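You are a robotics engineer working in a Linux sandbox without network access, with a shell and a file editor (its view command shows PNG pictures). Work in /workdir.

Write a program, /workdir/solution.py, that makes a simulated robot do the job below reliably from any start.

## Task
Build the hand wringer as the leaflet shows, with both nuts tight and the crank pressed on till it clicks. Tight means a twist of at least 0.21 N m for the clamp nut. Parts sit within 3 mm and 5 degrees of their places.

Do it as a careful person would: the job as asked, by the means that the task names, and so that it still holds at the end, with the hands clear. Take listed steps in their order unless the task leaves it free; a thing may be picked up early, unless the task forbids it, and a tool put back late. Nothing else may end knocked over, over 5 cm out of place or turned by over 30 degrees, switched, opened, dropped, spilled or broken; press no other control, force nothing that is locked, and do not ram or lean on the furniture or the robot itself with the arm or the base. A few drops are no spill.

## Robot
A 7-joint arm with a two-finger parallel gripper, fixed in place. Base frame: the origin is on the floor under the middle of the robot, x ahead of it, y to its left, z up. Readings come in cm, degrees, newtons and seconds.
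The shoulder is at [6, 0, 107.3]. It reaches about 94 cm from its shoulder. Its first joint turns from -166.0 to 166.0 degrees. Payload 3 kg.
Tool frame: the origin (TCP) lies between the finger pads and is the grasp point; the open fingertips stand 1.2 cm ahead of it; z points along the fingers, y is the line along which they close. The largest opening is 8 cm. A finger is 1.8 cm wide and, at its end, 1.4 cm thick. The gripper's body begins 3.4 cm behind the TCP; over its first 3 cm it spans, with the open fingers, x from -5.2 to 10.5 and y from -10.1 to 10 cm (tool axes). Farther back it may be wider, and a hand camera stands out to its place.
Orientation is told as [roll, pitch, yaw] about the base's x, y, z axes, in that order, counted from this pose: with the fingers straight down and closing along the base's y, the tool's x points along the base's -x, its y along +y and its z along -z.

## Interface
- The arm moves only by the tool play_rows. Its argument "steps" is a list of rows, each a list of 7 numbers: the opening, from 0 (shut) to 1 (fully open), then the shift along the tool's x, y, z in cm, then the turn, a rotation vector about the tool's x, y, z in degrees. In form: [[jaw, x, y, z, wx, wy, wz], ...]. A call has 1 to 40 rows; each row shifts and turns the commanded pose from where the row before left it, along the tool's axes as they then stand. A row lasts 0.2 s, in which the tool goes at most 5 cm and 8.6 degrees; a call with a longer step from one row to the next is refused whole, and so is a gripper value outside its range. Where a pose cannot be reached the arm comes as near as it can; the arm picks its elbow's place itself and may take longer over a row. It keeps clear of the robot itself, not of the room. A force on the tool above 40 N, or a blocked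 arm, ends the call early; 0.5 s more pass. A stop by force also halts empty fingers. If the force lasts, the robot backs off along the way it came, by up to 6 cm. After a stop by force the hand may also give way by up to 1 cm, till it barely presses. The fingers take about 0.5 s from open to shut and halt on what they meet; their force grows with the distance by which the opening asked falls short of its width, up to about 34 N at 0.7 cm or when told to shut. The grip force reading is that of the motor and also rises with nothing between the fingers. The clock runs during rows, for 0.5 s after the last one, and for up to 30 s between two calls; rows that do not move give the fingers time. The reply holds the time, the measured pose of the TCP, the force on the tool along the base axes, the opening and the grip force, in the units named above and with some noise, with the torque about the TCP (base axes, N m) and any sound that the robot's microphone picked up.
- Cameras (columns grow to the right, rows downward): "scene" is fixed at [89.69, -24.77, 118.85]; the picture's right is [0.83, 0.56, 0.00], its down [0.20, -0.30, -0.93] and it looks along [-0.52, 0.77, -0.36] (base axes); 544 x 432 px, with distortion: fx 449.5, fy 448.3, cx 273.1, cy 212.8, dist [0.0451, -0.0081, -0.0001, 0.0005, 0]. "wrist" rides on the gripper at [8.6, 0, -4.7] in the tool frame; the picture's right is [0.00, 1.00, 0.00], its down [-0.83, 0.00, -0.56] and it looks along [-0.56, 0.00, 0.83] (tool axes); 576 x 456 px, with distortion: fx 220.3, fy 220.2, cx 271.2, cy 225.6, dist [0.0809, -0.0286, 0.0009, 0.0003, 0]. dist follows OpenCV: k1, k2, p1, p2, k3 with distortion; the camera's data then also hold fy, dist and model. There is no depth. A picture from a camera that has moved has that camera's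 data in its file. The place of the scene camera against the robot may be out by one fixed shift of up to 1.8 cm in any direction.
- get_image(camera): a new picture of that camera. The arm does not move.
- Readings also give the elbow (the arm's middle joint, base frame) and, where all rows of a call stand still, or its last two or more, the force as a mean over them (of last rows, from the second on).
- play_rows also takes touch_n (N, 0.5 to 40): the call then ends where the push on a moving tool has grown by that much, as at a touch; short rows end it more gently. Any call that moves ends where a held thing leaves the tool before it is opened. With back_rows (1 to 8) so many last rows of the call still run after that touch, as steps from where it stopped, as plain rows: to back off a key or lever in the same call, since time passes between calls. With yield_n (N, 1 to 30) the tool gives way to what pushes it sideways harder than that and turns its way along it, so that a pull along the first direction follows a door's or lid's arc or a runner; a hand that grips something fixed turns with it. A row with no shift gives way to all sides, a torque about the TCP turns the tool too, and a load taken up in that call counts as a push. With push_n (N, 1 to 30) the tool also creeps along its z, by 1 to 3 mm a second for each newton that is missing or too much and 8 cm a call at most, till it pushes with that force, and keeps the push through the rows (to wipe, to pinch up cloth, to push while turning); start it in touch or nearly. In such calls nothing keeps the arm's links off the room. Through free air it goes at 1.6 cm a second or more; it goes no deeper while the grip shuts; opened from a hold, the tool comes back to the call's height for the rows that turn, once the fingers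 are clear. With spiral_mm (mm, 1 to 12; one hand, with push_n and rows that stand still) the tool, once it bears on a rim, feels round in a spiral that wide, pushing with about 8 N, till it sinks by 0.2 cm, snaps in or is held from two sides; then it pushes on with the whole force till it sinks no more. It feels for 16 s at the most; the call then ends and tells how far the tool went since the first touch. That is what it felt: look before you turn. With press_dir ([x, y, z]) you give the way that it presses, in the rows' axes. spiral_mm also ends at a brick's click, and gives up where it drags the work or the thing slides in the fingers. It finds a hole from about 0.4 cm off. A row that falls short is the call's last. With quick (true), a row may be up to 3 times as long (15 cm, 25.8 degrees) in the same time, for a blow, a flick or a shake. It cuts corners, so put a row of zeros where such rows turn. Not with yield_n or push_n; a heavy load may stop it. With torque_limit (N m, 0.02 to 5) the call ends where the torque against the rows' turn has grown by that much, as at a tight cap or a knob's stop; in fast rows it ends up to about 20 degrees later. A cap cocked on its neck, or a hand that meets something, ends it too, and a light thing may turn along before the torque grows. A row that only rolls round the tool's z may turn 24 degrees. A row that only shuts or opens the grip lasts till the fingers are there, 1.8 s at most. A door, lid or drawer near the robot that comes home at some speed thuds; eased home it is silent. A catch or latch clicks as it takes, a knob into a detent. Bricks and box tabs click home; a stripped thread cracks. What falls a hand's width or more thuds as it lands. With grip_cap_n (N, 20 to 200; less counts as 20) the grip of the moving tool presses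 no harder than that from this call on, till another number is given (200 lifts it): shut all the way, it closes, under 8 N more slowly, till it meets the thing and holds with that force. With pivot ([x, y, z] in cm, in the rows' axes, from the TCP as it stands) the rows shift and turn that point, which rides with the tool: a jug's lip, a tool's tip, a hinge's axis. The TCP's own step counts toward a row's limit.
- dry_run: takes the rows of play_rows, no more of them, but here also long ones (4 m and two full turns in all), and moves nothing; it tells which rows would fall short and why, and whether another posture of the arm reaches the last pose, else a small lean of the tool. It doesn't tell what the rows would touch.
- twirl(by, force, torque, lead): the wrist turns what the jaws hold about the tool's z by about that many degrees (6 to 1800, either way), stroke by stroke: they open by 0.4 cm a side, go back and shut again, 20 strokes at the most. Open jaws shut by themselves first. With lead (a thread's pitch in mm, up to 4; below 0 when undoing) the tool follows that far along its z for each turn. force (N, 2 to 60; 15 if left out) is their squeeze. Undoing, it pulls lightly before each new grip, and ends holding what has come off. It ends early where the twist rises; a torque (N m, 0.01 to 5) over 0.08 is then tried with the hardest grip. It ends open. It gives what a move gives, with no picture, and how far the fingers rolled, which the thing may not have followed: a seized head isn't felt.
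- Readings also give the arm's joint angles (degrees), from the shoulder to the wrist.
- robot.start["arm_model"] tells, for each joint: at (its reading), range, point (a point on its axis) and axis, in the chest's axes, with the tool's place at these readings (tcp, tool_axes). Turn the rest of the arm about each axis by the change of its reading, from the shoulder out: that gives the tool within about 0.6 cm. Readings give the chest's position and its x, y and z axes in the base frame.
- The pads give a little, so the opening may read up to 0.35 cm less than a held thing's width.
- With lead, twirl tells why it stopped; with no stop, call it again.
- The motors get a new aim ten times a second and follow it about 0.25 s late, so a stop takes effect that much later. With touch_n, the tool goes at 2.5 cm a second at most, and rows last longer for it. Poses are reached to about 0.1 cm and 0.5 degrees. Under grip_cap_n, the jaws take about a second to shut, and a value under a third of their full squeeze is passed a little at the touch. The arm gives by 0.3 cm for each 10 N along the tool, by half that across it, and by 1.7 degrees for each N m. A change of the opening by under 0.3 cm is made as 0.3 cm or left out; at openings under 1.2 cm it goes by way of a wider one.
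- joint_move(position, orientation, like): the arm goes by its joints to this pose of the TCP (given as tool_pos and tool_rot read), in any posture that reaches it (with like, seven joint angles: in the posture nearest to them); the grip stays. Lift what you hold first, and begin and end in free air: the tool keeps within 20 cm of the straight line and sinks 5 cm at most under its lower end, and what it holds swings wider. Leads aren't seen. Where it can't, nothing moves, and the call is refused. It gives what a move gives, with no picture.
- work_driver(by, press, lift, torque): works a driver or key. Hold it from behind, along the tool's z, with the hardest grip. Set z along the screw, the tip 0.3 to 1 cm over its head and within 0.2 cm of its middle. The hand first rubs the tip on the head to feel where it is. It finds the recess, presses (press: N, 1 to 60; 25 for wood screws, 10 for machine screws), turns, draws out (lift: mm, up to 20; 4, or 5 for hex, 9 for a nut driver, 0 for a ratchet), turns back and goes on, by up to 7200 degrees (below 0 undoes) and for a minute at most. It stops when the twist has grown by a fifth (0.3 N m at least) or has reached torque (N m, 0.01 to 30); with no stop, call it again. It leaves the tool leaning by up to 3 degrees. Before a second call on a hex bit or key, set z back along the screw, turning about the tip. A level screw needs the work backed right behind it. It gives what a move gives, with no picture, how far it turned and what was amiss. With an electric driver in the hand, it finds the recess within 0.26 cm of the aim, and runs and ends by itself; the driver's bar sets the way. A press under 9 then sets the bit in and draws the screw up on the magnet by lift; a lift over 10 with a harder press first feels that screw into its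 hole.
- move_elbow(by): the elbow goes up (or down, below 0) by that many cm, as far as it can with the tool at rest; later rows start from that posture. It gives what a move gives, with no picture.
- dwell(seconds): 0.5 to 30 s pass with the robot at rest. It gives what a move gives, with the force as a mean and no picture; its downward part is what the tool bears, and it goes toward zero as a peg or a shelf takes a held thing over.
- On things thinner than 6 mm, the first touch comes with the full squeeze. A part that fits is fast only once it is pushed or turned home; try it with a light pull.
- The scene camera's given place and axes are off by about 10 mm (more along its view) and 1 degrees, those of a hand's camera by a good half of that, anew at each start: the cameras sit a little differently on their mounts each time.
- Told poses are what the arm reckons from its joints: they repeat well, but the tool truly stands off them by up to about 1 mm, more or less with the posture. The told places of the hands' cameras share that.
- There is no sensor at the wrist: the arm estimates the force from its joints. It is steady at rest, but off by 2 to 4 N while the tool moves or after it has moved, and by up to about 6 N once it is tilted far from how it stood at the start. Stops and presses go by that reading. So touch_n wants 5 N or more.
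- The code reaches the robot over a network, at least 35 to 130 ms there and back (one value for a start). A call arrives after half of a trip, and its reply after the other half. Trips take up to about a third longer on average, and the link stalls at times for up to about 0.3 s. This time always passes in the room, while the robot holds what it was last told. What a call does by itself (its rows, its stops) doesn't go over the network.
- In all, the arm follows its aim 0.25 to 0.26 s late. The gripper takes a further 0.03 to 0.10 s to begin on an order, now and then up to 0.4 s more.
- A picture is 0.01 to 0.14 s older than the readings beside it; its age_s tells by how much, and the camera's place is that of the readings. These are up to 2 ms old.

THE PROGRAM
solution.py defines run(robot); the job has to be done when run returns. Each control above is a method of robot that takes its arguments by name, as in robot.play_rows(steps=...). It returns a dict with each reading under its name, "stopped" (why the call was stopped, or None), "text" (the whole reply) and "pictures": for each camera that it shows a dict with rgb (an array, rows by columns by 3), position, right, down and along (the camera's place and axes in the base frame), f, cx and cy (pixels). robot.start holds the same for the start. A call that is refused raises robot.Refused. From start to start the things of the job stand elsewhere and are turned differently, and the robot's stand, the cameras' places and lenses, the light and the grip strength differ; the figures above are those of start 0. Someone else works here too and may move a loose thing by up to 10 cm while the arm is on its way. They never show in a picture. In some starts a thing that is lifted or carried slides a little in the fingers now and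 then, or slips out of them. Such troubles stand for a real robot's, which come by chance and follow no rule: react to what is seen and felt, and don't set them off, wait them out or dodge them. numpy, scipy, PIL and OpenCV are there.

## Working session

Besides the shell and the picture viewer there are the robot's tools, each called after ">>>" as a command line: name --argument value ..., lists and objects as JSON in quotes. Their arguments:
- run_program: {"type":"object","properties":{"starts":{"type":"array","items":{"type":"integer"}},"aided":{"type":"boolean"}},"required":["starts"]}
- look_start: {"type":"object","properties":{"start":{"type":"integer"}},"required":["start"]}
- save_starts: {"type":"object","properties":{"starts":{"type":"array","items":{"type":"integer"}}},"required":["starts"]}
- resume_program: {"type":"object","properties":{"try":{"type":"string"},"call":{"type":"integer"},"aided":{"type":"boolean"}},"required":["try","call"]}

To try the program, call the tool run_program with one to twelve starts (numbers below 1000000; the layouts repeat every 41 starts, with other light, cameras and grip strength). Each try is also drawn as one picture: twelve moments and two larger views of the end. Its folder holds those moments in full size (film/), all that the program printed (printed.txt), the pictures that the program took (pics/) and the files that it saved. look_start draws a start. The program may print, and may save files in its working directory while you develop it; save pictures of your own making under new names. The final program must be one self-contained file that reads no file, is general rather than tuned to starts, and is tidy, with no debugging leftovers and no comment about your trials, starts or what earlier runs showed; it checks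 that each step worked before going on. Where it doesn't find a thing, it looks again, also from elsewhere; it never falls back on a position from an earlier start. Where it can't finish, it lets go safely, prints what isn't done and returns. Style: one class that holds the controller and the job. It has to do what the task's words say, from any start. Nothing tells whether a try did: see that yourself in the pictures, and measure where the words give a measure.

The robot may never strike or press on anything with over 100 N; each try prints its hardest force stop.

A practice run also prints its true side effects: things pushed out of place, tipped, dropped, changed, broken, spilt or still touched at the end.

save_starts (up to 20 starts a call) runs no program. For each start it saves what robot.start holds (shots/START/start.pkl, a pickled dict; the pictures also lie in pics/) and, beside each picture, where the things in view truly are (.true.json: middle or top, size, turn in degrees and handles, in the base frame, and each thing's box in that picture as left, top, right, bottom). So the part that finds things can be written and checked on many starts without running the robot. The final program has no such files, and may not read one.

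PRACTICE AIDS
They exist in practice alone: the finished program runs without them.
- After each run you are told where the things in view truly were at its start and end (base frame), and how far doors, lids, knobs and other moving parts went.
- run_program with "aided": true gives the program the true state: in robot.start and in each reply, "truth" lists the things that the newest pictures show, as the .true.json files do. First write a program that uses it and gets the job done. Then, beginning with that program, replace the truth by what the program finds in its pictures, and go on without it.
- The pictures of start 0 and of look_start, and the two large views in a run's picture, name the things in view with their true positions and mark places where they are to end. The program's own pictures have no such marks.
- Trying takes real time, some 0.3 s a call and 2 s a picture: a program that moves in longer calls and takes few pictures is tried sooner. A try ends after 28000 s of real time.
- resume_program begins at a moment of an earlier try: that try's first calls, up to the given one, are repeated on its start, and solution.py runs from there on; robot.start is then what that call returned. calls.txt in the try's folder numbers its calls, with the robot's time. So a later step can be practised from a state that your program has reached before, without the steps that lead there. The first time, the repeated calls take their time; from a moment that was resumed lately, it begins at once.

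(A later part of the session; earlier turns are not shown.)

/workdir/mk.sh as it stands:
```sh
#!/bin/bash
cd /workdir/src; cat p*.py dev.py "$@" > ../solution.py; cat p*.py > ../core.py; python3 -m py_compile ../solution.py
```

```bash
cd /workdir && cat src/p4_seeing.py
```

```text
    # ------------------------------------------------------------ seeing

    def view_of(self, picture, wrist):
        axes = Rotation.from_matrix(np.c_[picture["right"], picture["down"], picture["along"]])
        told = pose(picture["position"], axes.as_matrix())
        view = SimpleNamespace(
            rgb=picture["rgb"].astype(np.float32), told=told, pose=told, masks={}, hand=[], wrist=wrist,
            focal=np.array([picture["f"], picture.get("fy", picture["f"])]),
            centre=np.array([picture["cx"], picture["cy"]]),
            dist=np.array(picture.get("dist", np.zeros(5)), float), table=self.table_tone)
        if wrist:
            view.tool, view.width, view.pose = told @ inverse(CAMERA), self.width, told @ self.mount
            view.hand = placed(view.tool, fingers(self.width) + PALM[:1])
        if not wrist or view.table is None:
            view.table = np.float32([0.06, 0.15, np.percentile(tones(view.rgb)[..., 2], 60)])
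        return view

    def look(self, camera="wrist"):
        return self.view_of(self.robot.get_image(camera=camera)["pictures"][camera], camera == "wrist")

    def sight(self, target, heading, dip, distance):
        """The tool's pose from which the hand camera looks at the target."""
        camera = spin(z=heading) @ spin(y=dip) @ pose((-distance, 0, 0), [[0, 0, 1], [1, 0, 0], [0, 1, 0]])
        return pose(target) @ camera @ inverse(CAMERA)

    def look_from_above(self, target, heading, dip, distance, low=30):
        """A picture from as near there as the arm reaches, with the tool at least `low` over the table."""
        out = bearing(target - self.shoulder)
        for share in np.linspace(0, 1, 8):
            way = heading + share * wrap(out - heading)
            T = self.sight(target, way, dip - 30 * share, distance + 16 * share)
            T[2, 3] = max(T[2, 3], self.table + low)
            joints = self.posture(T)
            self.map_room()
            if joints is not None and self.arm_gap(joints, self.width) > 2 and self.way_up(joints, T, self.width):
                self.travel(T, joints)
                return self.look()
        return None

    def fit(self, solids, anchor, views, sigma, reaches, others=()):
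        """The motion that lays the solids' outline on the pictures' edges, and the share that then fits.

        `sigma` tells how far the solids may be off along and about the anchor's axes."""
        def motion(six):
            return anchor @ nudge(six) @ inverse(anchor)

        def misfit(six):
            return np.concatenate([((project(view, apply(motion(six), points)) - edges) * normals).sum(1)
                                   for view, points, edges, normals, _ in seen])

        x = np.zeros(6)
        near = min(np.linalg.norm(view.pose[:3, 3] - anchor[:3, 3]) for view in views)
        slack = 0.7 + 0.06 * views[0].focal[0] / near
        for reach in reaches:
            matches = [match_outline(view, placed(motion(x), solids), others, reach) for view in views]
            seen = [(view, apply(inverse(motion(x)), m[0]), *m[1:]) for view, m in zip(views, matches)]
            x = solve(misfit, x, sigma, max(0.4 * slack, reach / 6))
        return motion(x), (np.abs(misfit(x)) < slack).sum() / (sum(m[-1] for m in matches) + 8)

    def spot_frame(self, view):
        """The frame's rough pose from the green in one picture, and how well that fits."""
        green = likeness(view, "green")
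        marks = [(k * CHEEK, y, z) for k in SIDES for y in (-2.1, 2.1) for z in np.arange(3, 17, 1.5)]
        marks += [(x, y, 1) for x in np.arange(-12, 13, 2.0) for y in (-4.8, 4.8)]
        marks = np.array(marks)
        count, labels, stats, _ = cv2.connectedComponentsWithStats((green > 0.5).astype(np.uint8))
        best, best_score = None, 0
        for label in 1 + np.argsort(-stats[1:, cv2.CC_STAT_AREA])[:4]:
            if stats[label, cv2.CC_STAT_AREA] < 150:
                break
            pixels = np.argwhere(labels == label)[::5, ::-1]
            guess = np.r_[np.median(on_level(view, pixels, self.table + 4), 0)[:2], 0]
            if not 20 < np.linalg.norm(guess[:2] - self.shoulder[:2]) < 110:
                continue
            for blur, span, gap, fan, angle in ((4, 16, 2, 90, 10), (2, 3, 0.75, 10, 2.5)):
                soft = cv2.GaussianBlur(green, (0, 0), blur)
                ticks = np.arange(-span, span + 0.1, gap)
                spots = np.array([(guess[0] + x, guess[1] + y, self.table) for x in ticks for y in ticks])
                yaws = guess[2] + np.arange(-fan, fan, angle)
                scores = np.array([np.sqrt(sample(soft, project(view, spots[:, None] + apply(spin(z=yaw), marks))))
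                                   .mean(1) for yaw in yaws])
                i, j = np.unravel_index(scores.argmax(), scores.shape)
                guess = np.r_[spots[j, :2], yaws[i]]
            if scores.max() > best_score:
                away = bearing(guess[:2] - self.shoulder[:2])
                yaw = away + wrap(2 * (guess[2] + 90 - away)) / 2 - 90
                best, best_score = shift(guess[0], guess[1], self.table) @ spin(z=yaw), scores.max()
        return best, best_score

    def find_frame(self):
        """Finds the frame with the hand camera; the scene camera tells where to look first."""
        self.line(self.raised(self.aim, self.table + 36, 0), 3)
        guess, score = self.spot_frame(self.view_of(self.robot.start["pictures"]["scene"], False))
        targets = [guess[:3, 3]] if score > 0.6 else []
        targets += [apply(shift(*self.shoulder[:2], self.table) @ spin(z=a), (60, 0, 0))
                    for a in (0, 40, 80, 120, -40, -80, -120)]
        for target in targets:
            for _ in range(2):
                view = self.look_from_above(target, bearing(target - self.shoulder), 68, 44)
                guess, score = self.spot_frame(view) if view else (None, 0)
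                if score < 0.5:
                    break
                motion, quality = self.fit(placed(guess, SHAPES["frame"]), guess, [view],
                                           (3, 3, 1, 1, 1, 8), (10, 6, 4, 2))
                guess = motion @ guess
                if quality > 0.5:
                    self.frame = guess
                    ring = [(x, y, 0) for x in np.arange(-30, 31, 1.5) for y in np.arange(-18, 16, 1.5)]
                    pixels = project(view, apply(guess, ring))
                    seen = sample(tones(view.rgb), pixels[in_picture(view, pixels)])
                    self.table_tone = view.table = np.median(seen[seen[:, 2] > np.median(seen[:, 2]) - 0.15], 0)
                    view.masks.clear()
                    return view
                target = guess[:3, 3]
        raise RuntimeError("the frame was not found")

    def calibrate(self, views):
        """Finds the frame's pose and how the hand camera really sits, from views all round."""
        start, x = self.frame, np.zeros(12)
        start = shift(*start[:2, 3], self.table) @ spin(z=bearing(start[:3, 0]))
        for reach in (12, 8, 5, 3, 2, 2):
            seen = []
            for view in views:
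                view.pose = view.told @ nudge(x[6:])
                now = start @ nudge(x[:6])
                points, *rest = match_outline(view, placed(now, SHAPES["frame"]), (), reach)
                seen.append((view, apply(inverse(now), points), *rest))

            def misfit(z):
                frame, mount = start @ nudge(z[:6]), nudge(z[6:])
                return np.concatenate([
                    ((project(view, apply(frame, points), view.told @ mount) - edges) * normals).sum(1)
                    for view, points, edges, normals, _ in seen])

            x = solve(misfit, x, (3, 3, 0.02, 0.01, 0.01, 5, 0.6, 0.6, 0.6, 1, 1, 1), max(0.35, reach / 6))
        self.frame, self.mount = start @ nudge(x[:6]), nudge(x[6:])
        self.table = self.frame[2, 3]
        for view in views:
            view.pose = view.told @ self.mount
        return (np.abs(misfit(x)) < 1).sum() / sum(s[-1] for s in seen)

    def views_round(self, plan, low=30):
        """Pictures from places that are given in the frame's axes, as far as the arm gets to them."""
        for spot, heading, dip, distance in plan:
            way = bearing(self.frame[:3, 1]) + heading
            view = self.look_from_above(apply(self.frame, spot), way, dip, distance, low)
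            if view:
                yield view

    def solids_besides(self, part=None):
        return [s for t in self.things if t.seen and t is not part for s in shape_of(t)]

    def spot_leaflet(self, views):
        """The pose of the leaflet, which stands behind the frame."""
        rim = [(x, 0, 0, -1) for x in range(-20, 21, 4)] + [(21 * k, y, k, 0) for k in SIDES for y in range(2, 20, 3)]
        rim = np.array(rim, float)
        marks = [apply(spin(x=54), np.c_[rim[:, :2] + step * rim[:, 2:], 0 * rim[:, 0]]) for step in (-1.5, 1.5)]
        poses = np.array([self.frame @ shift(x, y) @ spin(z=yaw) for x in range(-24, 25, 2)
                          for y in np.arange(7, 36, 1.5) for yaw in range(-32, 33, 4)])
        inner, outer = (apply_all(poses, points) for points in marks)
        scores = 0
        for view in views:
            soft = cv2.GaussianBlur(likeness(view, "paper") * ~covered(view, view.hand), (0, 0), 2)
            table = (1 - soft) * ~covered(view, view.hand)
            scores += (sample(soft, project(view, inner)) * sample(table, project(view, outer))).sum(1)
        best = poses[scores.argmax()]
        return self.fit(placed(best, SHAPES["leaflet"]), best, views, (3, 3, 0.01, 0.01, 0.01, 5),
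                        (12, 8, 4), self.solids_besides())[0] @ best

    def settle(self, name, T, views, others, loose=1.0, level=True):
        """The pose of a part that lies about at T, and how well it fits the pictures."""
        anchor = pose(apply(T, SHAPES[name][0].pose[:3, 3]))
        sigma = (loose, loose, *((0.02, 0.05, 0.05) if level else (0.5, 12, 12)), 15 * loose)
        motion, quality = self.fit(placed(T, SHAPES[name]), anchor, views, sigma, (8, 5, 3, 3), others)
        T = motion @ T
        if name == "beam":
            ways = [T, T @ spin(z=180)]
            T = min(ways, key=lambda way: self.brightness(views, apply(way, BEAM_HOLES)) + 0.7 * (way is not T))
        return T, quality

    @staticmethod
    def brightness(views, points):
        """How much brighter than the table the points look, summed over the pictures that show them."""
        shown = [(view, pixel) for view in views for pixel in project(view, points) if in_picture(view, pixel)]
        return sum(min(0, sample(likeness(view, "bright"), pixel)) for view, pixel in shown)

    def turned_ways(self, name, ways):
        """For each way of lying, its poses all round with the part's main solid over the origin."""
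        middle = SHAPES[name][0].pose[:3, 3]
        ways = [shift(*-apply(way, middle)[:2], self.table) @ way for way in ways]
        return [np.array([spin(z=yaw) @ way for yaw in range(0, 360, 15)]) for way in ways]

    def match(self, name, seed, ways, span, views, others):
        """Poses of the part within `span` of the seed, each with how well it fits; the best first."""
        ticks, fits = np.linspace(-span, span, 5), []
        for way in self.turned_ways(name, ways):
            poses = np.array([seed @ shift(x, y) @ way for x in ticks for y in ticks])
            scores = sum(filled(view, SHAPES[name], poses.reshape(-1, 4, 4)) for view in views).reshape(25, -1)
            best = scores.max(0).argmax()
            for k in (best, (best + (12 if SIZES[name] > 9 else 6)) % 24):
                fits.append(self.settle(name, poses[scores[:, k].argmax(), k], views, others))
        return sorted(fits, key=lambda fit: -fit[1])

    def spot(self, name, views, ways, anywhere=False):
        """The poses at which the pictures show a part of that name, the surest first."""
        main, others = SHAPES[name][0], self.solids_besides()
        known = [s for s in others if not anywhere or s.paint not in ("green", "rest", "tray")]
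        length, poses = 2 * max(main.half.max(), 1.2), np.vstack(self.turned_ways(name, ways))
        seeds = []
        for view in views:
            for border in patches(view, main.paint, known):
                rim = on_level(view, border, poses[0, 2, 3])
                middle, sides, yaw = cv2.minAreaRect(rim[:, :2].astype(np.float32))
                if 0.5 * length < max(sides) < 1.3 * length + 3 and np.linalg.norm(middle - self.frame[:2, 3]) < 70:
                    seed = shift(*middle) @ spin(z=yaw)
                    shares = sorted(filled(other, SHAPES[name], seed @ poses).max() for other in views)
                    seeds.append((np.mean(shares[-3:]), seed))
        found, tried = [], []
        for share, seed in sorted(seeds, key=lambda item: -item[0]):
            if share > 0.3 and len(tried) < 6 and all(apart(seed, other)[0] > 0.6 * length for other in tried):
                tried.append(seed)
                found.append(self.match(name, seed, ways, max(0.3, length / 16), views, others)[0])
        found.sort(key=lambda fit: -fit[1])
        return [fit for i, fit in enumerate(found) if all(apart(fit[0], T)[0] > 0.6 * length for T, _ in found[:i])]

    def find_parts(self, views, names):
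        """Finds in the pictures the parts that stand as they were laid out."""
        for name in names:
            missing = [t for t in self.things if t.name == name and not t.seen]
            for part, (T, quality) in zip(missing, self.spot(name, views, RESTING[name][:1]) if missing else ()):
                part.pose, part.seen = T, quality > KINDS[name].sure

    def inspect(self, part, T):
        """Looks at a place from close by and from several sides, to see whether and how the part lies there."""
        name, others = part.name, self.solids_besides()
        middle = apply(T, SHAPES[name][0].pose[:3, 3])
        plan = [(apply(inverse(self.frame), middle), heading, 58, 16 + SIZES[name]) for heading in (0, 70, -70)]
        views = list(self.views_round(plan, low=11))
        if len(views) > 1:
            ways = [shift(z=z) @ way for z in (0, 1) for way in RESTING[name]]
            fits = self.match(name, shift(*middle[:2]), ways, 0.6, views, others)
            tilted = max((self.settle(name, T, views, others, level=False) for T, _ in fits[:3]), key=lambda fit: fit[1])
            T, quality = tilted if tilted[1] > fits[0][1] + 0.12 else fits[0]
            if quality > 0.9 * KINDS[name].close:
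                part.pose, part.seen = T, True

    def search(self):
        """Looks for lost parts: over their last places, then all round."""
        lost = [t for t in self.things if not t.seen]
        spots = [apply(inverse(self.frame), (*t.pose[:2, 3], self.table)) for t in lost[:2]]
        plan = [(spot, heading, 72, 30) for spot in spots for heading in (-35, 45)] + SURVEY + WIDER_SURVEY
        views, tried = [], []
        for view in self.views_round(plan if lost else []):
            views.append(view)
            for part in [t for t in lost if not t.seen and len(views) > 1]:
                for T, quality in self.spot(part.name, views[-4:], RESTING[part.name], len(views) > 3):
                    new = all(name != part.name or apart(T, other)[0] > 1.5 for name, other in tried)
                    if new and not part.seen and quality > 0.6 * KINDS[part.name].sure:
                        tried.append((part.name, T))
                        self.inspect(part, T)
            if all(t.seen for t in lost):
                break

    def take_stock(self):
        """Finds the frame, the leaflet and every part."""
        views = [self.find_frame(), *self.views_round(SURVEY)]
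        if self.calibrate(views) < 0.6:
            raise RuntimeError("the frame could not be measured")
        self.things = [thing("frame", self.frame)]
        self.things.append(thing("leaflet", self.spot_leaflet(views)))
        self.things += [thing(name, self.frame, seen=False) for name, _ in STEPS]
        self.find_parts(views, ("top roller", "drive roller"))
        a, b = (t for t in self.things if t.name.endswith("roller"))
        if a.seen and b.seen and apart(a.pose, b.pose)[0] < 7:
            self.things.append(thing("rest", pose((*(a.pose + b.pose)[:2, 3] / 2, self.table), a.pose[:3, :3])))
        self.find_parts(views, RESTING)
        self.search()
        self.map_room()
        points = self.cloud.data[1:]
        self.ground = cv2.convexHull(points[points[:, 2] < self.table + 2.5, :2].astype(np.float32))

    def notice_changes(self, view):
        """Counts as lost each loose part that the picture no longer shows in its place."""
        for part in self.things:
            if part.loose and part.seen and part is not self.held and apart(part.pose, view.pose)[0] < 35:
                kind, others = KINDS[part.name], self.solids_besides(part)
                alike = painted(view, shape_of(part), others)
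                if len(alike) > 100 and alike.mean() < 0.25 * kind.alike:
                    part.seen = self.settle(part.name, part.pose, [view], others, 0.3)[1] > 0.6 * kind.sure
```

```bash
cd /workdir && cat src/p5_grasps.py
```

```text
    # ------------------------------------------------------------ choosing grips

    def pinches(self, part):
        """The pinches that the part offers from above: each with the part's pose and the upright tool's."""
        stances = [part.pose @ twin for twin in KINDS[part.name].twins]
        upmost = max(stance[2, 2] for stance in stances)
        for stance, pinch, sign in product(stances, KINDS[part.name].pinches, SIDES):
            closing = sign * stance[:3, pinch.axis]
            repeated = sign < 0 and pinch.axis == 0 and len(stances) > 9
            if abs(closing[2]) < 0.45 and stance[2, 2] > upmost - 0.6 and not repeated:
                across = unit(np.cross(closing, (0, 0, -1)))
                yield pinch, stance, pose(apply(stance, pinch.point), np.c_[across, closing, np.cross(across, closing)])

    def grip_at(self, pinch, stance, upright, tilt, aside=0.0, higher=0.0, roll=0.0, yaw=0.0):
        """A grip that leans by `tilt`. Off centre or askew, it counts on the jaws to drag the part into line."""
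        square = upright @ spin(y=tilt) @ shift(z=-pinch.back)
        tool = upright @ spin(z=yaw) @ spin(x=roll) @ spin(y=tilt) @ shift(0, aside, -pinch.back)
        span = round(pinch.width + 2 * abs(aside) + 0.03 * (abs(yaw) + abs(roll)), 1)
        tips = min(map(lowest, placed(tool, fingers(min(8, span + 2)))))
        lift = max(higher, self.table + 0.22 - tips)
        cost = lean(square) / 7 + abs(pinch.point[0]) / 3 + abs(self.polar(tool)[5] - 45) / 200
        cost += 2 * abs(aside) + 3 * higher + abs(roll) / 3 + abs(yaw) / 6
        return SimpleNamespace(tool=shift(z=lift) @ tool, in_hand=inverse(shift(z=lift) @ square) @ stance,
                               width=pinch.width, span=span, lift=lift, cost=cost, elbows=ELBOWS)

    def grips(self, part):
        """Square grips on the part's pinches."""
        grips = (self.grip_at(*pinch, tilt) for pinch in self.pinches(part) for tilt in range(-49, 50, 7))
        return [grip for grip in grips if grip.lift < 0.7]

    def rough_grips(self, part):
        """Grips off centre and askew for a part in a tight corner, found by a random search for room."""
        top = apply(part.pose, skin(SHAPES[part.name][:1], 0.5))[:, 2].max()
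        low, high = np.array([(-58, -2.3, 0, -20, -42, -90), (58, 2.3, 0.7, 20, 42, 90)])
        self.map_room()

        def rated(pinch, way):
            grip = self.grip_at(*pinch, *way[:5])
            grip.pinch, grip.way, grip.elbows, grip.rating = pinch, way, way[5:], -9
            joints = self.posture(grip.tool, way[5])
            if joints is not None and grip.span < 7.3:
                jaws = placed(grip.tool, fingers(grip.span + 0.7))
                bite = top - max(lowest(s) for s in jaws if s.paint == "pad")
                room = min(0.5, self.gap(self.body(joints)), 0.4 + self.gap(jaws), 3 * bite - 1.5)
                grip.rating = room - 0.02 * grip.cost - abs(way[5]) / 1000
                grip.cost += 10 * (0.5 - room)
            return grip

        pool = [rated(pinch, self.random.uniform(low, high)) for pinch in islice(cycle(self.pinches(part)), 4000)]
        pool = sorted(pool, key=lambda grip: -grip.rating)[:24]
        for spread in np.geomspace(0.1, 0.015, 200):
            trials = [rated(grip.pinch, np.clip(self.random.normal(grip.way, spread * (high - low)), low, high))
                      for grip in pool]
            pool = [max(pair, key=lambda grip: grip.rating) for pair in zip(pool, trials)]
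        return pool

    def reach(self, T, jaw, lead_in, load=(), elbows=ELBOWS):
        """A posture `lead_in` off T that has a way up with the load and from which the tool goes straight to T.

        Gives its joint angles and a cost for a swung elbow and tight room, or None."""
        if self.gap(placed(T, PALM + fingers(jaw))) < 0:
            return None
        before = shift(*lead_in) @ T
        for elbow in elbows:
            joints = self.posture(T, elbow)
            if joints is not None and self.arm_gap(joints, jaw) >= 0:
                joints = self.trace(joints, straight(T, before), jaw)
                if joints is not None and self.way_up(joints, before, jaw, load):
                    return joints, abs(elbow) / 20 + 2 * max(0, 1 - self.gap(placed(T, PALM)))
        return None

    def plan_pick(self, part, grips, plan):
        """The best of the grips for which `plan` finds a way to set the part down, or None."""
        best, reached = None, {}
        for grip in sorted(grips, key=lambda grip: grip.cost):
            if best and grip.cost > best.total - best.put.cost - 0.5:
                break
            key = grip.tool.round(2).tobytes()
            if key not in reached:
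                self.map_room()
                load = placed(grip.in_hand, SHAPES[part.name])
                jaws = np.minimum(8, grip.span + np.array([2, 1.3, 0.7])).round(1)
                ways = ((jaw, self.reach(grip.tool, jaw, HOVER, load, grip.elbows)) for jaw in jaws)
                reached[key] = next(((jaw, *way) for jaw, way in ways if way), None)
            if reached[key]:
                self.map_room(without=part)
                grip.jaw, grip.joints, cost = reached[key]
                grip.plan, grip.put = plan, plan(grip.in_hand, grip.width)
                if grip.put:
                    grip.total = grip.cost + cost + grip.put.cost + (grip.span + 2 - grip.jaw) / 2
                    best = grip if not best or grip.total < best.total else best
        return best

    def release_pose(self, name, seat, in_hand, width):
        """The tool's pose at which it lets the part go: at the seat, or as deep in the slot as it gets."""
        tool = seat @ inverse(in_hand)
        if tool[2, 2] > -np.cos(np.radians(KINDS[name].lean)):
            return None
        top = 0 if name == "crank" else KINDS[name].entered - 0.3
        best = None
        for rise in np.linspace(top, 0, 1 + int(top / 0.1)):
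            if self.gap(placed(shift(z=rise) @ tool, PALM + fingers(width + 0.8))) < 0:
                break
            best = shift(z=rise) @ tool
        return best

    def plan_seating(self, name, seat, in_hand, width):
        """How to bring the part, held like this, to its seat; None if that can't be done."""
        turns = {"nut": [spin(z=a) for a in range(0, 360, 30)],
                 "crank": [spin(x=a) for a in (0, 180)]}.get(name, SAME)
        seats = sorted((seat @ way for way in turns), key=lambda T: abs(self.polar(T @ inverse(in_hand))[5] - 20))
        for seat in seats:
            release = self.release_pose(name, seat, in_hand, width)
            if release is not None:
                bottom = min(map(lowest, placed(release @ in_hand, SHAPES[name])))
                lead_in = 4 * seat[:3, 0] if name == "crank" else (0, 0, self.table + STUD_TOP + 0.7 - bottom)
                reached = self.reach(release, width + 0.8, lead_in, placed(in_hand, SHAPES[name]))
                if reached:
                    cost = reached[1] + lean(release) / 10 + abs(self.polar(release)[5] - 20) / 100
                    cost += 3 * (name == "beam" and in_hand[0, 3] > -4)
                    return SimpleNamespace(goal=seat, release=release, before=shift(*lead_in) @ release,
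                                           joints=reached[0], cost=cost, in_hand=in_hand)
        return None

    def open_spots(self, part):
        """Places on the table with room all round, within the ground that the kit covered."""
        self.map_room(without=part)
        size, ticks = SIZES[part.name], np.arange(-44, 45, 2.0)
        spots = apply(self.frame, [(x, y, 0) for x in ticks for y in ticks])[:, :2]
        inside = np.array([cv2.pointPolygonTest(self.ground, tuple(spot), True) for spot in spots])
        spots = spots[inside > min(size, 4) - 2]
        points = self.cloud.data
        high, low = (cKDTree(points[points[:, 2] > self.table + z, :2]).query(spots)[0] for z in (5, -1))
        way = spots - self.shoulder[:2]
        radius, ahead = np.linalg.norm(way, axis=1), np.linalg.norm(self.frame[:2, 3] - self.shoulder[:2])
        cost = (np.maximum(0, 14 - high) + 2 * np.maximum(0, size + 5 - low) + np.maximum(0, radius - ahead)
                + np.maximum(0, np.abs(radius - 53) - 11) + 0.03 * np.linalg.norm(spots - part.pose[:2, 3], axis=1))
        chosen = []
        for i in np.argsort(cost):
            if low[i] > min(size, 4) + 1.5 and all(np.linalg.norm(spots[i] - spot) > 5 for spot in chosen):
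                chosen.append(spots[i])
        return chosen[:5]

    def table_release(self, name, stance, in_hand, width):
        """The tool's pose over the origin from which the part drops into the stance, and how far short it is.

        Where the hand would meet the table, it lets go a little higher, or before the turn is complete."""
        for short in (0, 7, -7, 13, -13):
            tool = stance @ inverse(in_hand) @ spin(y=short) @ in_hand
            tool = pose((0, 0, 0), tool[:3, :3]) @ inverse(in_hand)
            rest = self.table - min(map(lowest, placed(tool @ in_hand, SHAPES[name])))
            clear = self.table + 0.03 - min(lowest(s) - MARGINS[s.paint] for s in placed(tool, PALM + fingers(width + 1)))
            if tool[2, 2] < -np.cos(np.radians(54)) and clear < rest + 0.5:
                return shift(z=max(rest, clear)) @ tool, abs(short) / 7 + 4 * max(0, clear - rest)
        return None, None

    def plan_setting_down(self, name, spots, stance, in_hand, width):
        """How to set the part down in that stance on one of the spots; None if that can't be done."""
        tool, cost = self.table_release(name, stance, in_hand, width)
        yaws = (0, 180, 30, -30, 210, 150, 60, -60, 90, -90) if cost is not None else ()
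        for (rank, spot), yaw in product(enumerate(spots), yaws):
            place = shift(*spot) @ spin(z=bearing(self.frame[:3, 0]) + yaw)
            goal, release = place @ pose(axes=stance[:3, :3]), place @ tool
            goal[2, 3] = self.table - min(map(lowest, placed(goal, SHAPES[name])))
            free = self.gap(placed(shift(z=1) @ goal, SHAPES[name])) > 0.9
            reached = free and self.reach(release, width + 1, HOVER, placed(in_hand, SHAPES[name]), ELBOWS[:3])
            if reached and reached[1] < 3.2:
                return SimpleNamespace(goal=goal, release=release, before=shift(*HOVER) @ release, joints=reached[0],
                                       cost=cost + reached[1] + rank + lean(release) / 20, in_hand=in_hand)
        return None

    def ways_down(self, part):
        """Plans for setting the part down on an open spot, those that leave it most upright first."""
        spots = self.open_spots(part)
        stances = [stance for way in RESTING[part.name] for stance in (way, inverse(way))]
        stances = {(stance[:3, :3].round(2) + 0).tobytes(): stance for stance in stances}
        return [partial(self.plan_setting_down, part.name, spots, stance) for stance in stances.values()]

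    def plan_move(self, part, grips):
        """A grip with which the part gets to an open spot, as upright as it can be made in one go."""
        return next(filter(None, (self.plan_pick(part, grips, plan) for plan in self.ways_down(part))), None)

    def plan_fitting(self, part, side):
        """A grip with which the part gets to its seat in one go, or None."""
        plan = partial(self.plan_seating, part.name, self.seat_of(part.name, side))
        return self.plan_pick(part, self.grips(part), plan)

    def seat_of(self, name, side):
        x, y, z = KINDS[name].seat
        return self.frame @ shift(side * x, y, z)
```

```bash
cd /workdir && cat src/p6_job.py src/e_job.py src/dev.py src/x_lib.py src/x_truth.py
```

```text
    # ------------------------------------------------------------ handling a part

    def lower(self, goal):
        """Goes down to the goal, minding for anything in the way."""
        for force in (6, 8):
            if not self.feel(goal, 0.5, force) or apart(self.tool, goal)[0] < 0.35:
                return
        raise RuntimeError("something is in the way")

    def back_off(self):
        if self.way_back is not None:
            self.line(self.way_back)
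            self.way_back = None

    def let_go(self, opening):
        self.held.pose, self.held = self.tool @ self.in_hand, None
        self.set_jaw(opening)
        self.back_off()

    def take(self, part, grip):
        """Looks at the part from close by, grips it and lifts it."""
        self.jaw, views = grip.jaw, []
        if SIZES[part.name] > 9:
            across = min((bearing(k * part.pose[:3, 1]) for k in SIDES),
                         key=lambda way: abs(wrap(way - bearing(part.pose[:3, 3] - self.shoulder) - 20)))
            views = [view for view in [self.look_from_above(part.pose[:3, 3], across, 75, 24)] if view]
        self.travel(shift(*HOVER) @ grip.tool, grip.joints, grip.tool)
        view, others = self.look(), self.solids_besides(part)
        self.notice_changes(view)
        T, quality = self.settle(part.name, part.pose, [view], others, 0.3)
        if not part.seen or quality < KINDS[part.name].close or apart(T, part.pose)[0] > 0.8:
            part.seen = False
            raise RuntimeError("the part is not where it lay")
        if views:
            T = self.settle(part.name, T, views + [view], others, 0.3)[0]
        tool, part.pose = T @ inverse(part.pose) @ grip.tool, T
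        distance, angle = apart(tool, grip.tool)
        if distance > 0.45 or angle > 6:
            raise RuntimeError("the part lies otherwise than planned for")
        self.way_back = shift(*HOVER) @ tool
        self.line(shift(z=4) @ tool, 1.0)
        self.lower(tool)
        self.set_jaw(0)
        if abs(self.width + 0.08 - grip.width) > 0.3:
            self.set_jaw(grip.jaw)
            part.seen = False
            raise RuntimeError("the grip missed")
        self.held, self.in_hand = part, grip.in_hand
        self.back_off()
        self.check_hold()

    def check_hold(self):
        """Sees how the part sits between the fingers now."""
        if self.width < 0.25:
            raise RuntimeError("the part slipped out")
        view = self.look()
        T = view.tool @ self.in_hand
        motion, quality = self.fit(placed(T, SHAPES[self.held.name]), view.tool, [view], (0.3, 0.06, 0.3, 1, 4, 0.5),
                                   (14, 9, 5, 3), self.solids_besides(self.held))
        distance, angle = apart(motion @ T, T)
        if quality > 0.45 and max(distance, angle / 20) > KINDS[self.held.name].slid:
            self.in_hand = inverse(view.tool) @ motion @ T

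    def carry(self, plan, width):
        """Brings the held part to where `plan` wants it, planning anew if it slides."""
        for _ in range(3):
            self.map_room()
            put = plan(self.in_hand, width)
            if not put:
                break
            self.travel(put.before, put.joints, put.release)
            self.check_hold()
            regrip = put.in_hand @ inverse(self.in_hand)
            distance, angle = apart(regrip, np.eye(4))
            if distance < 0.35 and angle < 4:
                put.before, put.release = put.before @ regrip, put.release @ regrip
                return put
        raise RuntimeError("the part sits badly in the fingers")

    def set_down(self, plan, width):
        """Puts the held part on the table."""
        put = self.carry(plan, width)
        self.way_back = put.before
        self.line(shift(z=1.5) @ put.release, 1.0)
        self.feel(shift(z=0.03) @ put.release, 0.2, 6)
        part = self.held
        self.let_go(width + 1)
        part.pose = put.goal

    def insert(self, put, way):
        """Slides the held part toward its seat. Where it meets a rim, it tries next to where it got deepest."""
        kind = KINDS[self.held.name]
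        across = np.array([np.cross(self.frame[:3, 1], way), self.frame[:3, 1]])
        deeper = 0.25 if kind.entered < 0.5 else 0
        untried, tried = list(SEARCH), []

        def short():
            return (put.goal - self.tool @ self.in_hand)[:3, 3] @ way

        def doubt(offset):
            best = min((left for _, left in tried), default=0)
            return np.linalg.norm(offset) + sum(min(0.3, np.linalg.norm(offset - other)) * max(-1, 1 - 16 * (left - best))
                                                for other, left in tried)

        self.line(put.before, 0.5)
        while untried:
            offset = untried.pop(np.argmin([doubt(offset) for offset in untried]))
            goal = shift(*(offset @ across + deeper * way)) @ put.release
            self.line(shift(*(way * ((self.aim - goal)[:3, 3] @ way))) @ goal, 0.3)
            for force in (6, 10, 15):
                if not self.feel(goal, 0.15, force) or short() < kind.entered:
                    return
                if short() > kind.mouth - 0.35:
                    break
            tried.append((offset, short()))
            self.line(shift(*(-0.4 * way)) @ self.aim, 0.3)
        raise RuntimeError("the part does not go in")

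    def seat(self, plan, width, side):
        """Brings the held part to its place and makes it fast there."""
        part, put = self.held, self.carry(plan, width)
        self.way_back, self.clicked = put.before, False
        way = unit((put.release - put.before)[:3, 3])
        self.insert(put, way)
        if part.name == "nut":
            self.tighten(put.goal)
        elif part.name == "crank":
            self.press_home(put.release, way)
        self.let_go(width + 0.8)
        part.pose, part.loose = put.goal, False
        self.confirm(part, side)

    def tighten(self, seat):
        """Spins the nut down till the twist stops it, and tries that once more. If it jams early, it comes off."""
        stops, turned = 0, 0
        for by in (360, 1080, 1080, 360, 360, 360, 360, 360):
            self.sync(self.robot.twirl(by=120 if stops else by, force=15, torque=TIGHT, lead=PITCH))
            stops += "rose to the torque" in self.reply["text"]
            turned += by
            upright = spin(z=bearing(self.tool[:3, 1]) - 90) @ pose(axes=DOWN)
            self.jaw, self.way_back = self.width, shift(*seat[:3, 3] + (0, 0, 5)) @ upright
            self.line(shift(*seat[:3, 3] + (0, 0, 0.85)) @ upright, 0.3)
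            if stops == 2 or stops and turned < 2000:
                break
        if not stops or turned < 2000:
            self.unscrew()
            raise RuntimeError("the nut does not get tight")

    def unscrew(self):
        for _ in range(2):
            if self.width > 3.4:
                self.sync(self.robot.twirl(by=-1440, force=30, lead=-PITCH))
        self.jaw = 0 if self.width < 3.4 else self.width
        if self.jaw:
            self.held.seen, self.held = False, None

    def press_home(self, release, way):
        """Pushes the crank on, harder each time, till it clicks."""
        for force in (8, 14, 20, 26, 32):
            if self.clicked:
                break
            self.feel(shift(*(2 * way)) @ release, 0.1, force)
        self.line(blend(self.tool, release, 0.5), 0.2)
        if not self.clicked:
            raise RuntimeError("the crank does not click")

    def confirm(self, part, side):
        """Checks, from one side after another if need be, that the part sits in its place."""
        spot = apply(inverse(self.frame), part.pose[:3, 3])
        plan = [(spot, heading, 62, 24) for heading in (55 * side, -55 * side, 0)]
        for view in chain([self.look()], self.views_round(plan)):
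            alike = painted(view, shape_of(part), self.solids_besides(part))
            if len(alike) > 60 and alike.mean() > KINDS[part.name].alike:
                return
        part.loose, part.seen = True, False
        raise RuntimeError("the part is not in its place")

    def recover(self):
        """Gets the hand free and empty after something went wrong."""
        if self.held and self.width < 0.25:
            self.held.pose, self.held.seen, self.held = self.tool, False, None
        self.back_off()
        if self.held:
            part, width = self.held, self.width + 0.08
            self.check_hold()
            twin = max(KINDS[part.name].twins, key=lambda way: (self.tool @ self.in_hand @ way)[2, 2])
            self.in_hand = self.in_hand @ twin
            plans = self.ways_down(part)
            self.set_down(lambda *hold: next(filter(None, (plan(*hold) for plan in plans)), None), width)
            part.seen = False

    # ------------------------------------------------------------ the job

    def persist(self, what, action, tries=16):
        """Repeats the action till it tells that it is through, clearing up after each failure."""
        failed = False
        for _ in range(tries):
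            try:
                if failed:
                    self.recover()
                failed = False
                self.search()
                if action():
                    return
            except (RuntimeError, self.robot.Refused) as trouble:
                print(f"{what}: {trouble}")
                failed = True
        raise RuntimeError(f"gave up on the {what}")

    def move_aside(self, part):
        """Carries the part to an open spot; tells whether there was a way to."""
        grip = self.plan_move(part, self.grips(part)) or self.plan_move(part, self.rough_grips(part))
        if grip:
            part.moves += 1
            self.take(part, grip)
            self.set_down(grip.plan, grip.width)
            self.awkward = [t for t in self.awkward if t is not part]
        return bool(grip)

    def look_ahead(self):
        """Notes the parts that the growing wringer would put out of the hand's reach."""
        real, self.things = self.things, [copy(t) for t in self.things]
        for name, side in STEPS:
            part, original = next((t, r) for t, r in zip(self.things, real) if t.name == name and t.loose)
            if part.seen and not (self.plan_fitting(part, side) or self.plan_move(part, self.grips(part))):
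                self.awkward.append(original)
            part.pose, part.loose, part.seen = self.seat_of(name, side), False, True
        self.things = real

    def try_step(self, name, side):
        """Fits one part, or else moves something that has to be moved first; tells whether it is fitted."""
        if any(self.move_aside(part) for part in self.awkward if part.loose and part.seen):
            return False
        loose = sorted((t for t in self.things if t.loose and t.seen), key=lambda t: t.moves)
        parts = [t for t in loose if t.name == name]
        for part in parts:
            grip = self.plan_fitting(part, side)
            if grip:
                self.take(part, grip)
                self.seat(grip.plan, grip.width, side)
                return True
        near = [t for t in loose if t.name != name and not t.moves and any(apart(t.pose, p.pose)[0] < 14 for p in parts)]
        if not any(self.move_aside(part) for part in parts + near):
            raise RuntimeError("no way to take it" if parts else "not found")
        return False

    def hang_crank(self):
        """Nudges the crank's handle round till it hangs down, as in the leaflet."""
        crank = next(t for t in self.things if t.name == "crank")
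        side = np.sign(crank.pose[:3, 1] @ self.frame[:3, 1])
        angles = np.radians(np.arange(0, 91, 5))
        tips = [(5.6, DRIVE_Z + 5)] + [(5.6 * np.cos(a) + 2.44 * np.sin(a), DRIVE_Z - 5.6 * np.sin(a) + 2.4 * np.cos(a))
                                       for a in angles] + [(3.6, 3), (4.5, 9)]
        self.jaw = 0
        for tilt in (25, 32, 18):
            path = [self.frame @ shift(17.6, side * y, z) @ spin(y=tilt) @ spin(z=180) @ pose(axes=DOWN) for y, z in tips]
            self.map_room(without=crank)
            reached = self.reach(path[0], 0, (0, 0, 1))
            if reached and self.trace(reached[0], path, 0) is not None:
                self.travel(path[0], reached[0])
                self.way_back = path[0]
                stopped = self.play(self.paced(path, 0.4), touch_n=12)
                if stopped:
                    raise RuntimeError(stopped)
                self.way_back = None
                crank.pose = self.seat_of("crank", 1) @ spin(x=-90)
                break
        return True

    def stand_back(self):
        self.back_off()
        self.map_room()
        way = self.way_up(self.joints, self.aim, self.width, self.load(), 0.2)
        if way:
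            self.go(way[0])

    def build(self):
        todo = list(STEPS)
        try:
            self.take_stock()
            self.look_ahead()
            while todo:
                self.persist(todo[0][0], partial(self.try_step, *todo[0]))
                todo.pop(0)
            self.persist("crank's last turn", self.hang_crank, 2)
            print("The wringer is built.")
        except (RuntimeError, self.robot.Refused) as trouble:
            print(f"Stopped: {trouble}. Not fitted: {', '.join(name for name, _ in todo) or 'nothing'}.")
        for step in (self.recover, self.stand_back):
            with suppress(RuntimeError, self.robot.Refused):
                step()

import os, json, traceback, sys
class Dev(WringerJob):
    """logs estimates beside the truth; never feeds the truth to the job"""
    def say(s,*a): print('[%d %.0f]'%(s.robot.n,s.reply['clock']),*a)
    def true(s,name,p):
        ts=[t for t in (s.robot.pics[-1]['truth'] or []) if NAMES.get(t['name'])==name]
        return min(ts,key=lambda t:np.linalg.norm(np.array(t['centre'])-p),default=None)
    def err(s,name,T,axes=None):
        t=s.true(name,T[:3,3])
        if not t: return '-'
        c=T@shift(*{'pressure block':(0,0,.5),'drive roller':(.9,0,0),'crank':(3.35,2.8,0)}.get(name,(0,0,0)))
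        A=s.frame if axes is None else axes
        return '%s tilt%s'%(((np.array(t['centre'])-c[:3,3])@A[:3,:3]).round(2),t['tilt'])
    def look(s,camera='wrist'):
        s.robot.tag=[f.name for f in traceback.extract_stack()[-5:-1]]
        v=super().look(camera)
        s.robot.pics[-1].update(things=[copy(t) for t in s.things],held=s.held and s.held.name,in_hand=s.in_hand)
        return v
    def fit(s,solids,anchor,views,sigma,reaches,others=()):
        m,q=super().fit(solids,anchor,views,sigma,reaches,others)
        st=[f.name for f in traceback.extract_stack()[-4:-1]]
        if st[-1] in ('check_hold','seat','confirm') or st[-2:]==['take','settle']:
            s.say('  fit',st[-1],len(views),six(inverse(anchor)@m@anchor).round(2),'q%.2f'%q)
        return m,q
    def take(s,part,grip):
        s.say('take',part.name,apply(inverse(s.frame),part.pose[:3,3]).round(1),'lean %.0f w %.1f jaw %.1f q3 %.0f'%(lean(grip.tool),grip.width,grip.jaw,grip.joints[2]),grip.plan.func.__name__,'cpu %.0f'%time.process_time())
        super().take(part,grip)
    def check_hold(s):
        super().check_hold(); s.say('  hold w',s.width,'truth-est (tool)',s.err(s.held.name,s.tool@s.in_hand,s.tool))
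    def feel(s,goal,speed=0.3,force=6):
        t=super().feel(goal,speed,force)
        if t: s.say('  touch',force,'at',apply(inverse(s.frame),(s.tool@s.in_hand if s.held else s.tool)[:3,3]).round(2),'F',(np.array(s.reply['ft_force'])@s.frame[:3,:3]).round(1))
        return t
    def confirm(s,part,side):
        global painted
        keep=painted
        def painted(*a):
            r=keep(*a); s.say('  painted',len(r),'%.2f'%(r.mean() if len(r) else -1)); return r
        try: super().confirm(part,side)
        finally: painted=keep; s.say('  seated truth-seat',s.err(part.name,part.pose))
    def inspect(s,part,T):
        s.say('inspect',part.name,apply(inverse(s.frame),T[:3,3]).round(1),'tilt %.0f'%np.degrees(np.arccos(T[2,2])))
        super().inspect(part,T)
        s.say('   ->',part.seen,apply(inverse(s.frame),part.pose[:3,3]).round(2),'tilt %.0f'%np.degrees(np.arccos(np.clip(part.pose[2,2],-1,1))),'truth-est',s.err(part.name,part.pose))
    def match(s,name,seed,ways,span,views,others):
        f=super().match(name,seed,ways,span,views,others)
        if span==.6: s.say('   match',' '.join('%.0f/%.1f:%.2f'%(np.degrees(np.arccos(np.clip(T[2,2],-1,1))),T[2,3]-74,q) for T,q in f[:6]))
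        return f
    def take_stock(s):
        super().take_stock(); s.say('frame',six(s.frame),'mount',six(s.mount),'unseen',[t.name for t in s.things if not t.seen])
    def look_ahead(s):
        super().look_ahead(); s.say('awkward',[t.name for t in s.awkward],'cpu %.0f'%time.process_time())
    def persist(s,what,action,tries=16):
        s.states[s.robot.n+s.base]=pickle.dumps({k:getattr(s,k) for k in ('things','frame','mount','table','table_tone','ground','jaw','awkward')})
        s.say('STEP',what,'call',s.robot.n+s.base)
        super().persist(what,action,tries)
def run(robot):
    global STEPS
    r=Logged(robot); j=Dev(r); j.states={}; j.base=0
    if robot.start['clock']>1:
        name,call=open('/workdir/resume.txt').read().split(); j.base=int(call)
        j.__dict__.update(pickle.loads(pickle.load(open('/workdir/runs/%s/log.pkl'%name,'rb'))['states'][int(call)]))
        STEPS=STEPS[sum(t.name in KINDS and not t.loose for t in j.things):]
        j.take_stock=j.look_ahead=lambda:None
    out=sys.stdout; sys.stdout=f=open('log.txt','w',buffering=1)
    try: j.build()
    except Exception: traceback.print_exc(file=f)
    finally:
        sys.stdout=out; f.close()
        for p in r.pics:
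            for q in p['pictures'].values(): q['png']=cv2.imencode('.png',q.pop('rgb'))[1]
        save(r,j,robot,states=j.states)
        L=[l[:110] for l in open('log.txt').read().split('\n') if l and not l.startswith(('[','  #'))]
        print('\n'.join(L[-5:]))

import pickle, time
class Logged:
    def __init__(s, robot):
        s._r=robot; s.start=robot.start; s.Refused=robot.Refused; s.pics=[]; s.n=0; s.last=robot.start; s.verbose=False; s.tag=''
    def __getattr__(s,name):
        f=getattr(s._r,name)
        def call(**kw):
            r=f(**kw); s.n+=1
            if name=='get_image':
                s.pics.append(dict(n=s.n,cam=kw['camera'],pictures={k:dict(v) for k,v in r['pictures'].items()},width=s.last['width'],truth=r.get('truth'),name=s.tag))
            elif 'tool_pos' in r:
                s.last=r
                extra=[l for l in r['text'].split('\n') if not l.startswith(('hardest press','stops so far')) and l.split(':')[0] not in ('clock','tool_pos','tool_rot','ft_force','wrist_torque','width','grip_force','joint angles','elbow','mean force','chest position','chest axes',"joints allow a turn about the tool's z of")]
                extra=[l for l in extra if 'as much as was asked' not in l]
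                if s.verbose or extra:
                    print('  #%d %s'%(s.n,name),{k:(len(v) if k=='steps' else v) for k,v in kw.items()},'t',r['clock'],'p',r['tool_pos'],r['tool_rot'],'F',r['ft_force'],'M',r['wrist_torque'],'w',r['width'],r['grip_force'],'q',[round(q) for q in r['joint angles']],*extra,r.get('heard',''))
            return r
        return call
def six(T): return np.r_[T[:3,3],turn_of(T)].round(3)
np.set_printoptions(suppress=True,linewidth=160)

def vert(p,yaw):
    return pose(p,turn((0,0,yaw))@DOWN)
def hop(j,goal,h=74+30,speed=1.5):
    up=j.aim.copy(); up[2,3]=max(h,up[2,3])
    j.line(up,3)
    g=goal.copy(); g[2,3]=max(h,g[2,3])
    j.play(j.paced(j.swing(j.aim,g),3))
    return j.line(goal,speed)
def save(r,j,robot,**k):
    pickle.dump(dict(pics=r.pics,start={k:v for k,v in robot.start.items()},frame=j.frame,mount=j.mount,tone=j.table_tone,**k),open('log.pkl','wb'))

NAMES={'bronze block':'bronze block','pressure block':'pressure block','pressure spring':'spring','clamp nut':'nut','wringer beam':'beam','wringer crank':'crank','drive roller':'drive roller','top roller':'top roller','roller rest':'rest','wringer leaflet':'leaflet'}
def truth_thing(t,frame):
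    n=NAMES[t['name']]; c=np.array(t['centre'],float); T=pose(c)@spin(z=t['yaw'])
    if n=='pressure block': T=T@shift(z=-0.5)
    if n=='leaflet': T=T@shift(0,-9.65,-13.25)
    if n=='rest': T=T@shift(z=-0.7)
    if 'roller' in n:
        T=T@spin(z=90)
        if T[:3,0]@frame[:3,0]<0: T=T@spin(z=180)
        if n=='drive roller': T=T@shift(x=-0.9)
    if n=='crank': T=T@spin(z=-90)@shift(-3.22,-2.8,0)
    return SimpleNamespace(name=n,pose=T,loose=n in KINDS,seen=True,moves=0)
```

```bash
cd /workdir && cat kin.py | head -120 && ./mk.sh x_lib.py x_truth.py e_job.py && (nohup python3 kin.py > kin.out 2>&1 &) ; ls resume.txt 2>/dev/null
```

```text
"""offline kinematic rehearsal: true layout, no pictures, no contact"""
import os; os.environ['OMP_NUM_THREADS']=os.environ['OPENBLAS_NUM_THREADS']='1'
from sv import *
import time,traceback
cv2.setNumThreads(1)
exec(open('src/x_truth.py').read())
D=pickle.load(open('layouts.pkl','rb'))
class Bot:
    class Refused(Exception): pass
    def __init__(s,S): s.start=S
    def reply(s,T,q,**k):
        return {'tool_pos':T[:3,3],'tool_rot':Rotation.from_matrix(T[:3,:3]@DOWN).as_euler('xyz',degrees=True),'width':s.job.width,'joint angles':q,'stopped':None,'text':'rose to the torque',**k}
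    def joint_move(s,position,orientation,like):
        T=pose(position,Rotation.from_euler('xyz',orientation,degrees=True).as_matrix()@DOWN); s.job.jm+=1
        q=s.job.follow(like,T,0)
        if q is None: raise s.Refused('joint_move')
        g=min(s.job.arm_gap(x,s.job.width,s.job.load()) for x in np.linspace(s.job.joints,q,12))
        if g<2.9: s.job.note('!jmgap%.1f'%g)
        return s.reply(T,q)
    def twirl(s,by,**k):
        T=s.job.tool; q=s.job.joints
        for a in np.linspace(0,np.random.uniform(-60,60),6):
            q2=s.job.follow(q,T@spin(z=a))
            if q2 is not None: q,T2=q2,T@spin(z=a)
        s.turned=0 if by==360 and getattr(s,'turned',0)>2000 else getattr(s,'turned',0); s.turned+=by
        return s.reply(T2,q,text='rose to the torque' if s.turned>2000 else '')
class Kin(WringerJob):
    def __init__(s,n,verbose=False):
        S,F,m=D[n]; b=Bot(S); b.job=s; super().__init__(b); s.n=n; s.F=F; s.m=m; s.jm=0; s.ev=[]; s.v=verbose; s.gripw=None; s.rows=0
    def note(s,x):
        s.ev.append(x)
        if s.v: print(x,flush=True)
    def xy(s,T): return '(%.0f,%.0f)r%.0f'%(*apply(inverse(s.frame),T[:3,3])[:2],s.polar(T)[1])
    def play(s,poses,**k):
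        for T in poses:
            q=s.follow(s.joints,T,0); s.rows+=1
            if q is None:
                s.note('!SHORT@'+traceback.extract_stack()[-3].name); return 'the arm fell short'
            s.joints,s.tool,s.aim=q,T,T
        s.width=s.jaw if s.jaw>0 or s.gripw is None else s.gripw-.08
        s.clicked=True
    def look(s,camera='wrist'): return True
    def settle(s,name,T,*a): return T,1
    def notice_changes(s,v): return False
    def check_hold(s): pass
    def search(s): pass
    def confirm(s,part,side):
        spot=apply(inverse(s.frame),part.pose[:3,3])
        if part.name in('bronze block',): next(s.views_round([(spot,h,62,24) for h in (55*side,-55*side,0)]))
    def take(s,part,grip):
        s.gripw=grip.width
        s.note('%s%s%s'%(part.name[:3],'' if lean(grip.tool)<20 and abs(grip.joints[2])<20 else '[l%.0f e%.0f]'%(lean(grip.tool),grip.joints[2]),'' if grip.plan.func.__name__=='plan_seating' else '>'+s.xy(part.pose)))
        if grip.span>grip.width: s.note('ROUGH%.1f'%grip.cost)
        super().take(part,grip)
    def hang_crank(s):
        c=next(t for t in s.things if t.name=='crank'); T=c.pose; super().hang_crank()
        if c.pose is T: s.note('!nohang')
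        return True
    def take_stock(s):
        s.line(s.raised(s.aim,s.table+36,0),3); s.frame=F=s.F
        s.look_from_above(F[:3,3],bearing(F[:3,3]-s.shoulder),68,44)
        k=len(list(s.views_round(SURVEY)))
        if k<5: s.note('!views%d'%k)
        s.things=[thing('frame',F)]+[truth_thing(t,F) for t in s.m]; have=[t.name for t in s.things]
        if 'rest' not in have:
            a,b=(t for t in s.things if t.name.endswith('roller'))
            s.things.append(thing('rest',pose((*(a.pose+b.pose)[:2,3]/2,74),a.pose[:3,:3])))
        if 'leaflet' not in have:
            ys=[(apply(inverse(F)@t.pose,SKINS[t.name])) for t in s.things if t.loose]; P=np.vstack(ys); P=P[abs(P[:,0])<22]
            s.things.append(thing('leaflet',F@shift(0,max(17.5,P[:,1].max()+2.5))))
        s.map_room(); P=s.cloud.data[1:]; s.ground=cv2.convexHull(P[P[:,2]<76.5,:2].astype(np.float32))
    def persist(s,what,action,tries=10):
        def act():
            try: return action()
            except (RuntimeError,s.robot.Refused) as e:
                st=[f.name for f in traceback.extract_tb(e.__traceback__)]
                s.note('!%s@%s'%(str(e).replace(' ','_'),st[-2] if st[-1] in('travel','line','go') else st[-1]))
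                if 'no way to take' in str(e):
                    s.note(' '.join(s.xy(t.pose) for t in s.things if t.name==what and t.loose))
                    pickle.dump({k:v for k,v in s.__dict__.items() if k!='robot'},open('/tmp/stuck%d.pkl'%s.n,'wb'))
                    raise KeyboardInterrupt
                if s.ev.count(s.ev[-1])>2: raise KeyboardInterrupt
                raise
        super().persist(what,act,6)
def one(n,verbose=False):
    import io,contextlib
    np.random.seed(n); t=time.process_time(); j=Kin(n,verbose); f=io.StringIO()
    try:
        with contextlib.redirect_stdout(sys.stdout if verbose else f): j.build()
    except KeyboardInterrupt: pass
    except Exception: j.note(traceback.format_exc())
    ok='is built' in f.getvalue()
    return '%2d %s %3.0fs jm%d %s'%(n,'ok  ' if ok else 'FAIL',time.process_time()-t,j.jm,' '.join(e for e in j.ev if len(e)>3))
if __name__=='__main__':
    from multiprocessing import Pool
    ns=[int(a) for a in sys.argv[1:]] or range(41)
    with Pool(2) as p:
        for r in p.imap(one,ns): print(r,flush=True)
```

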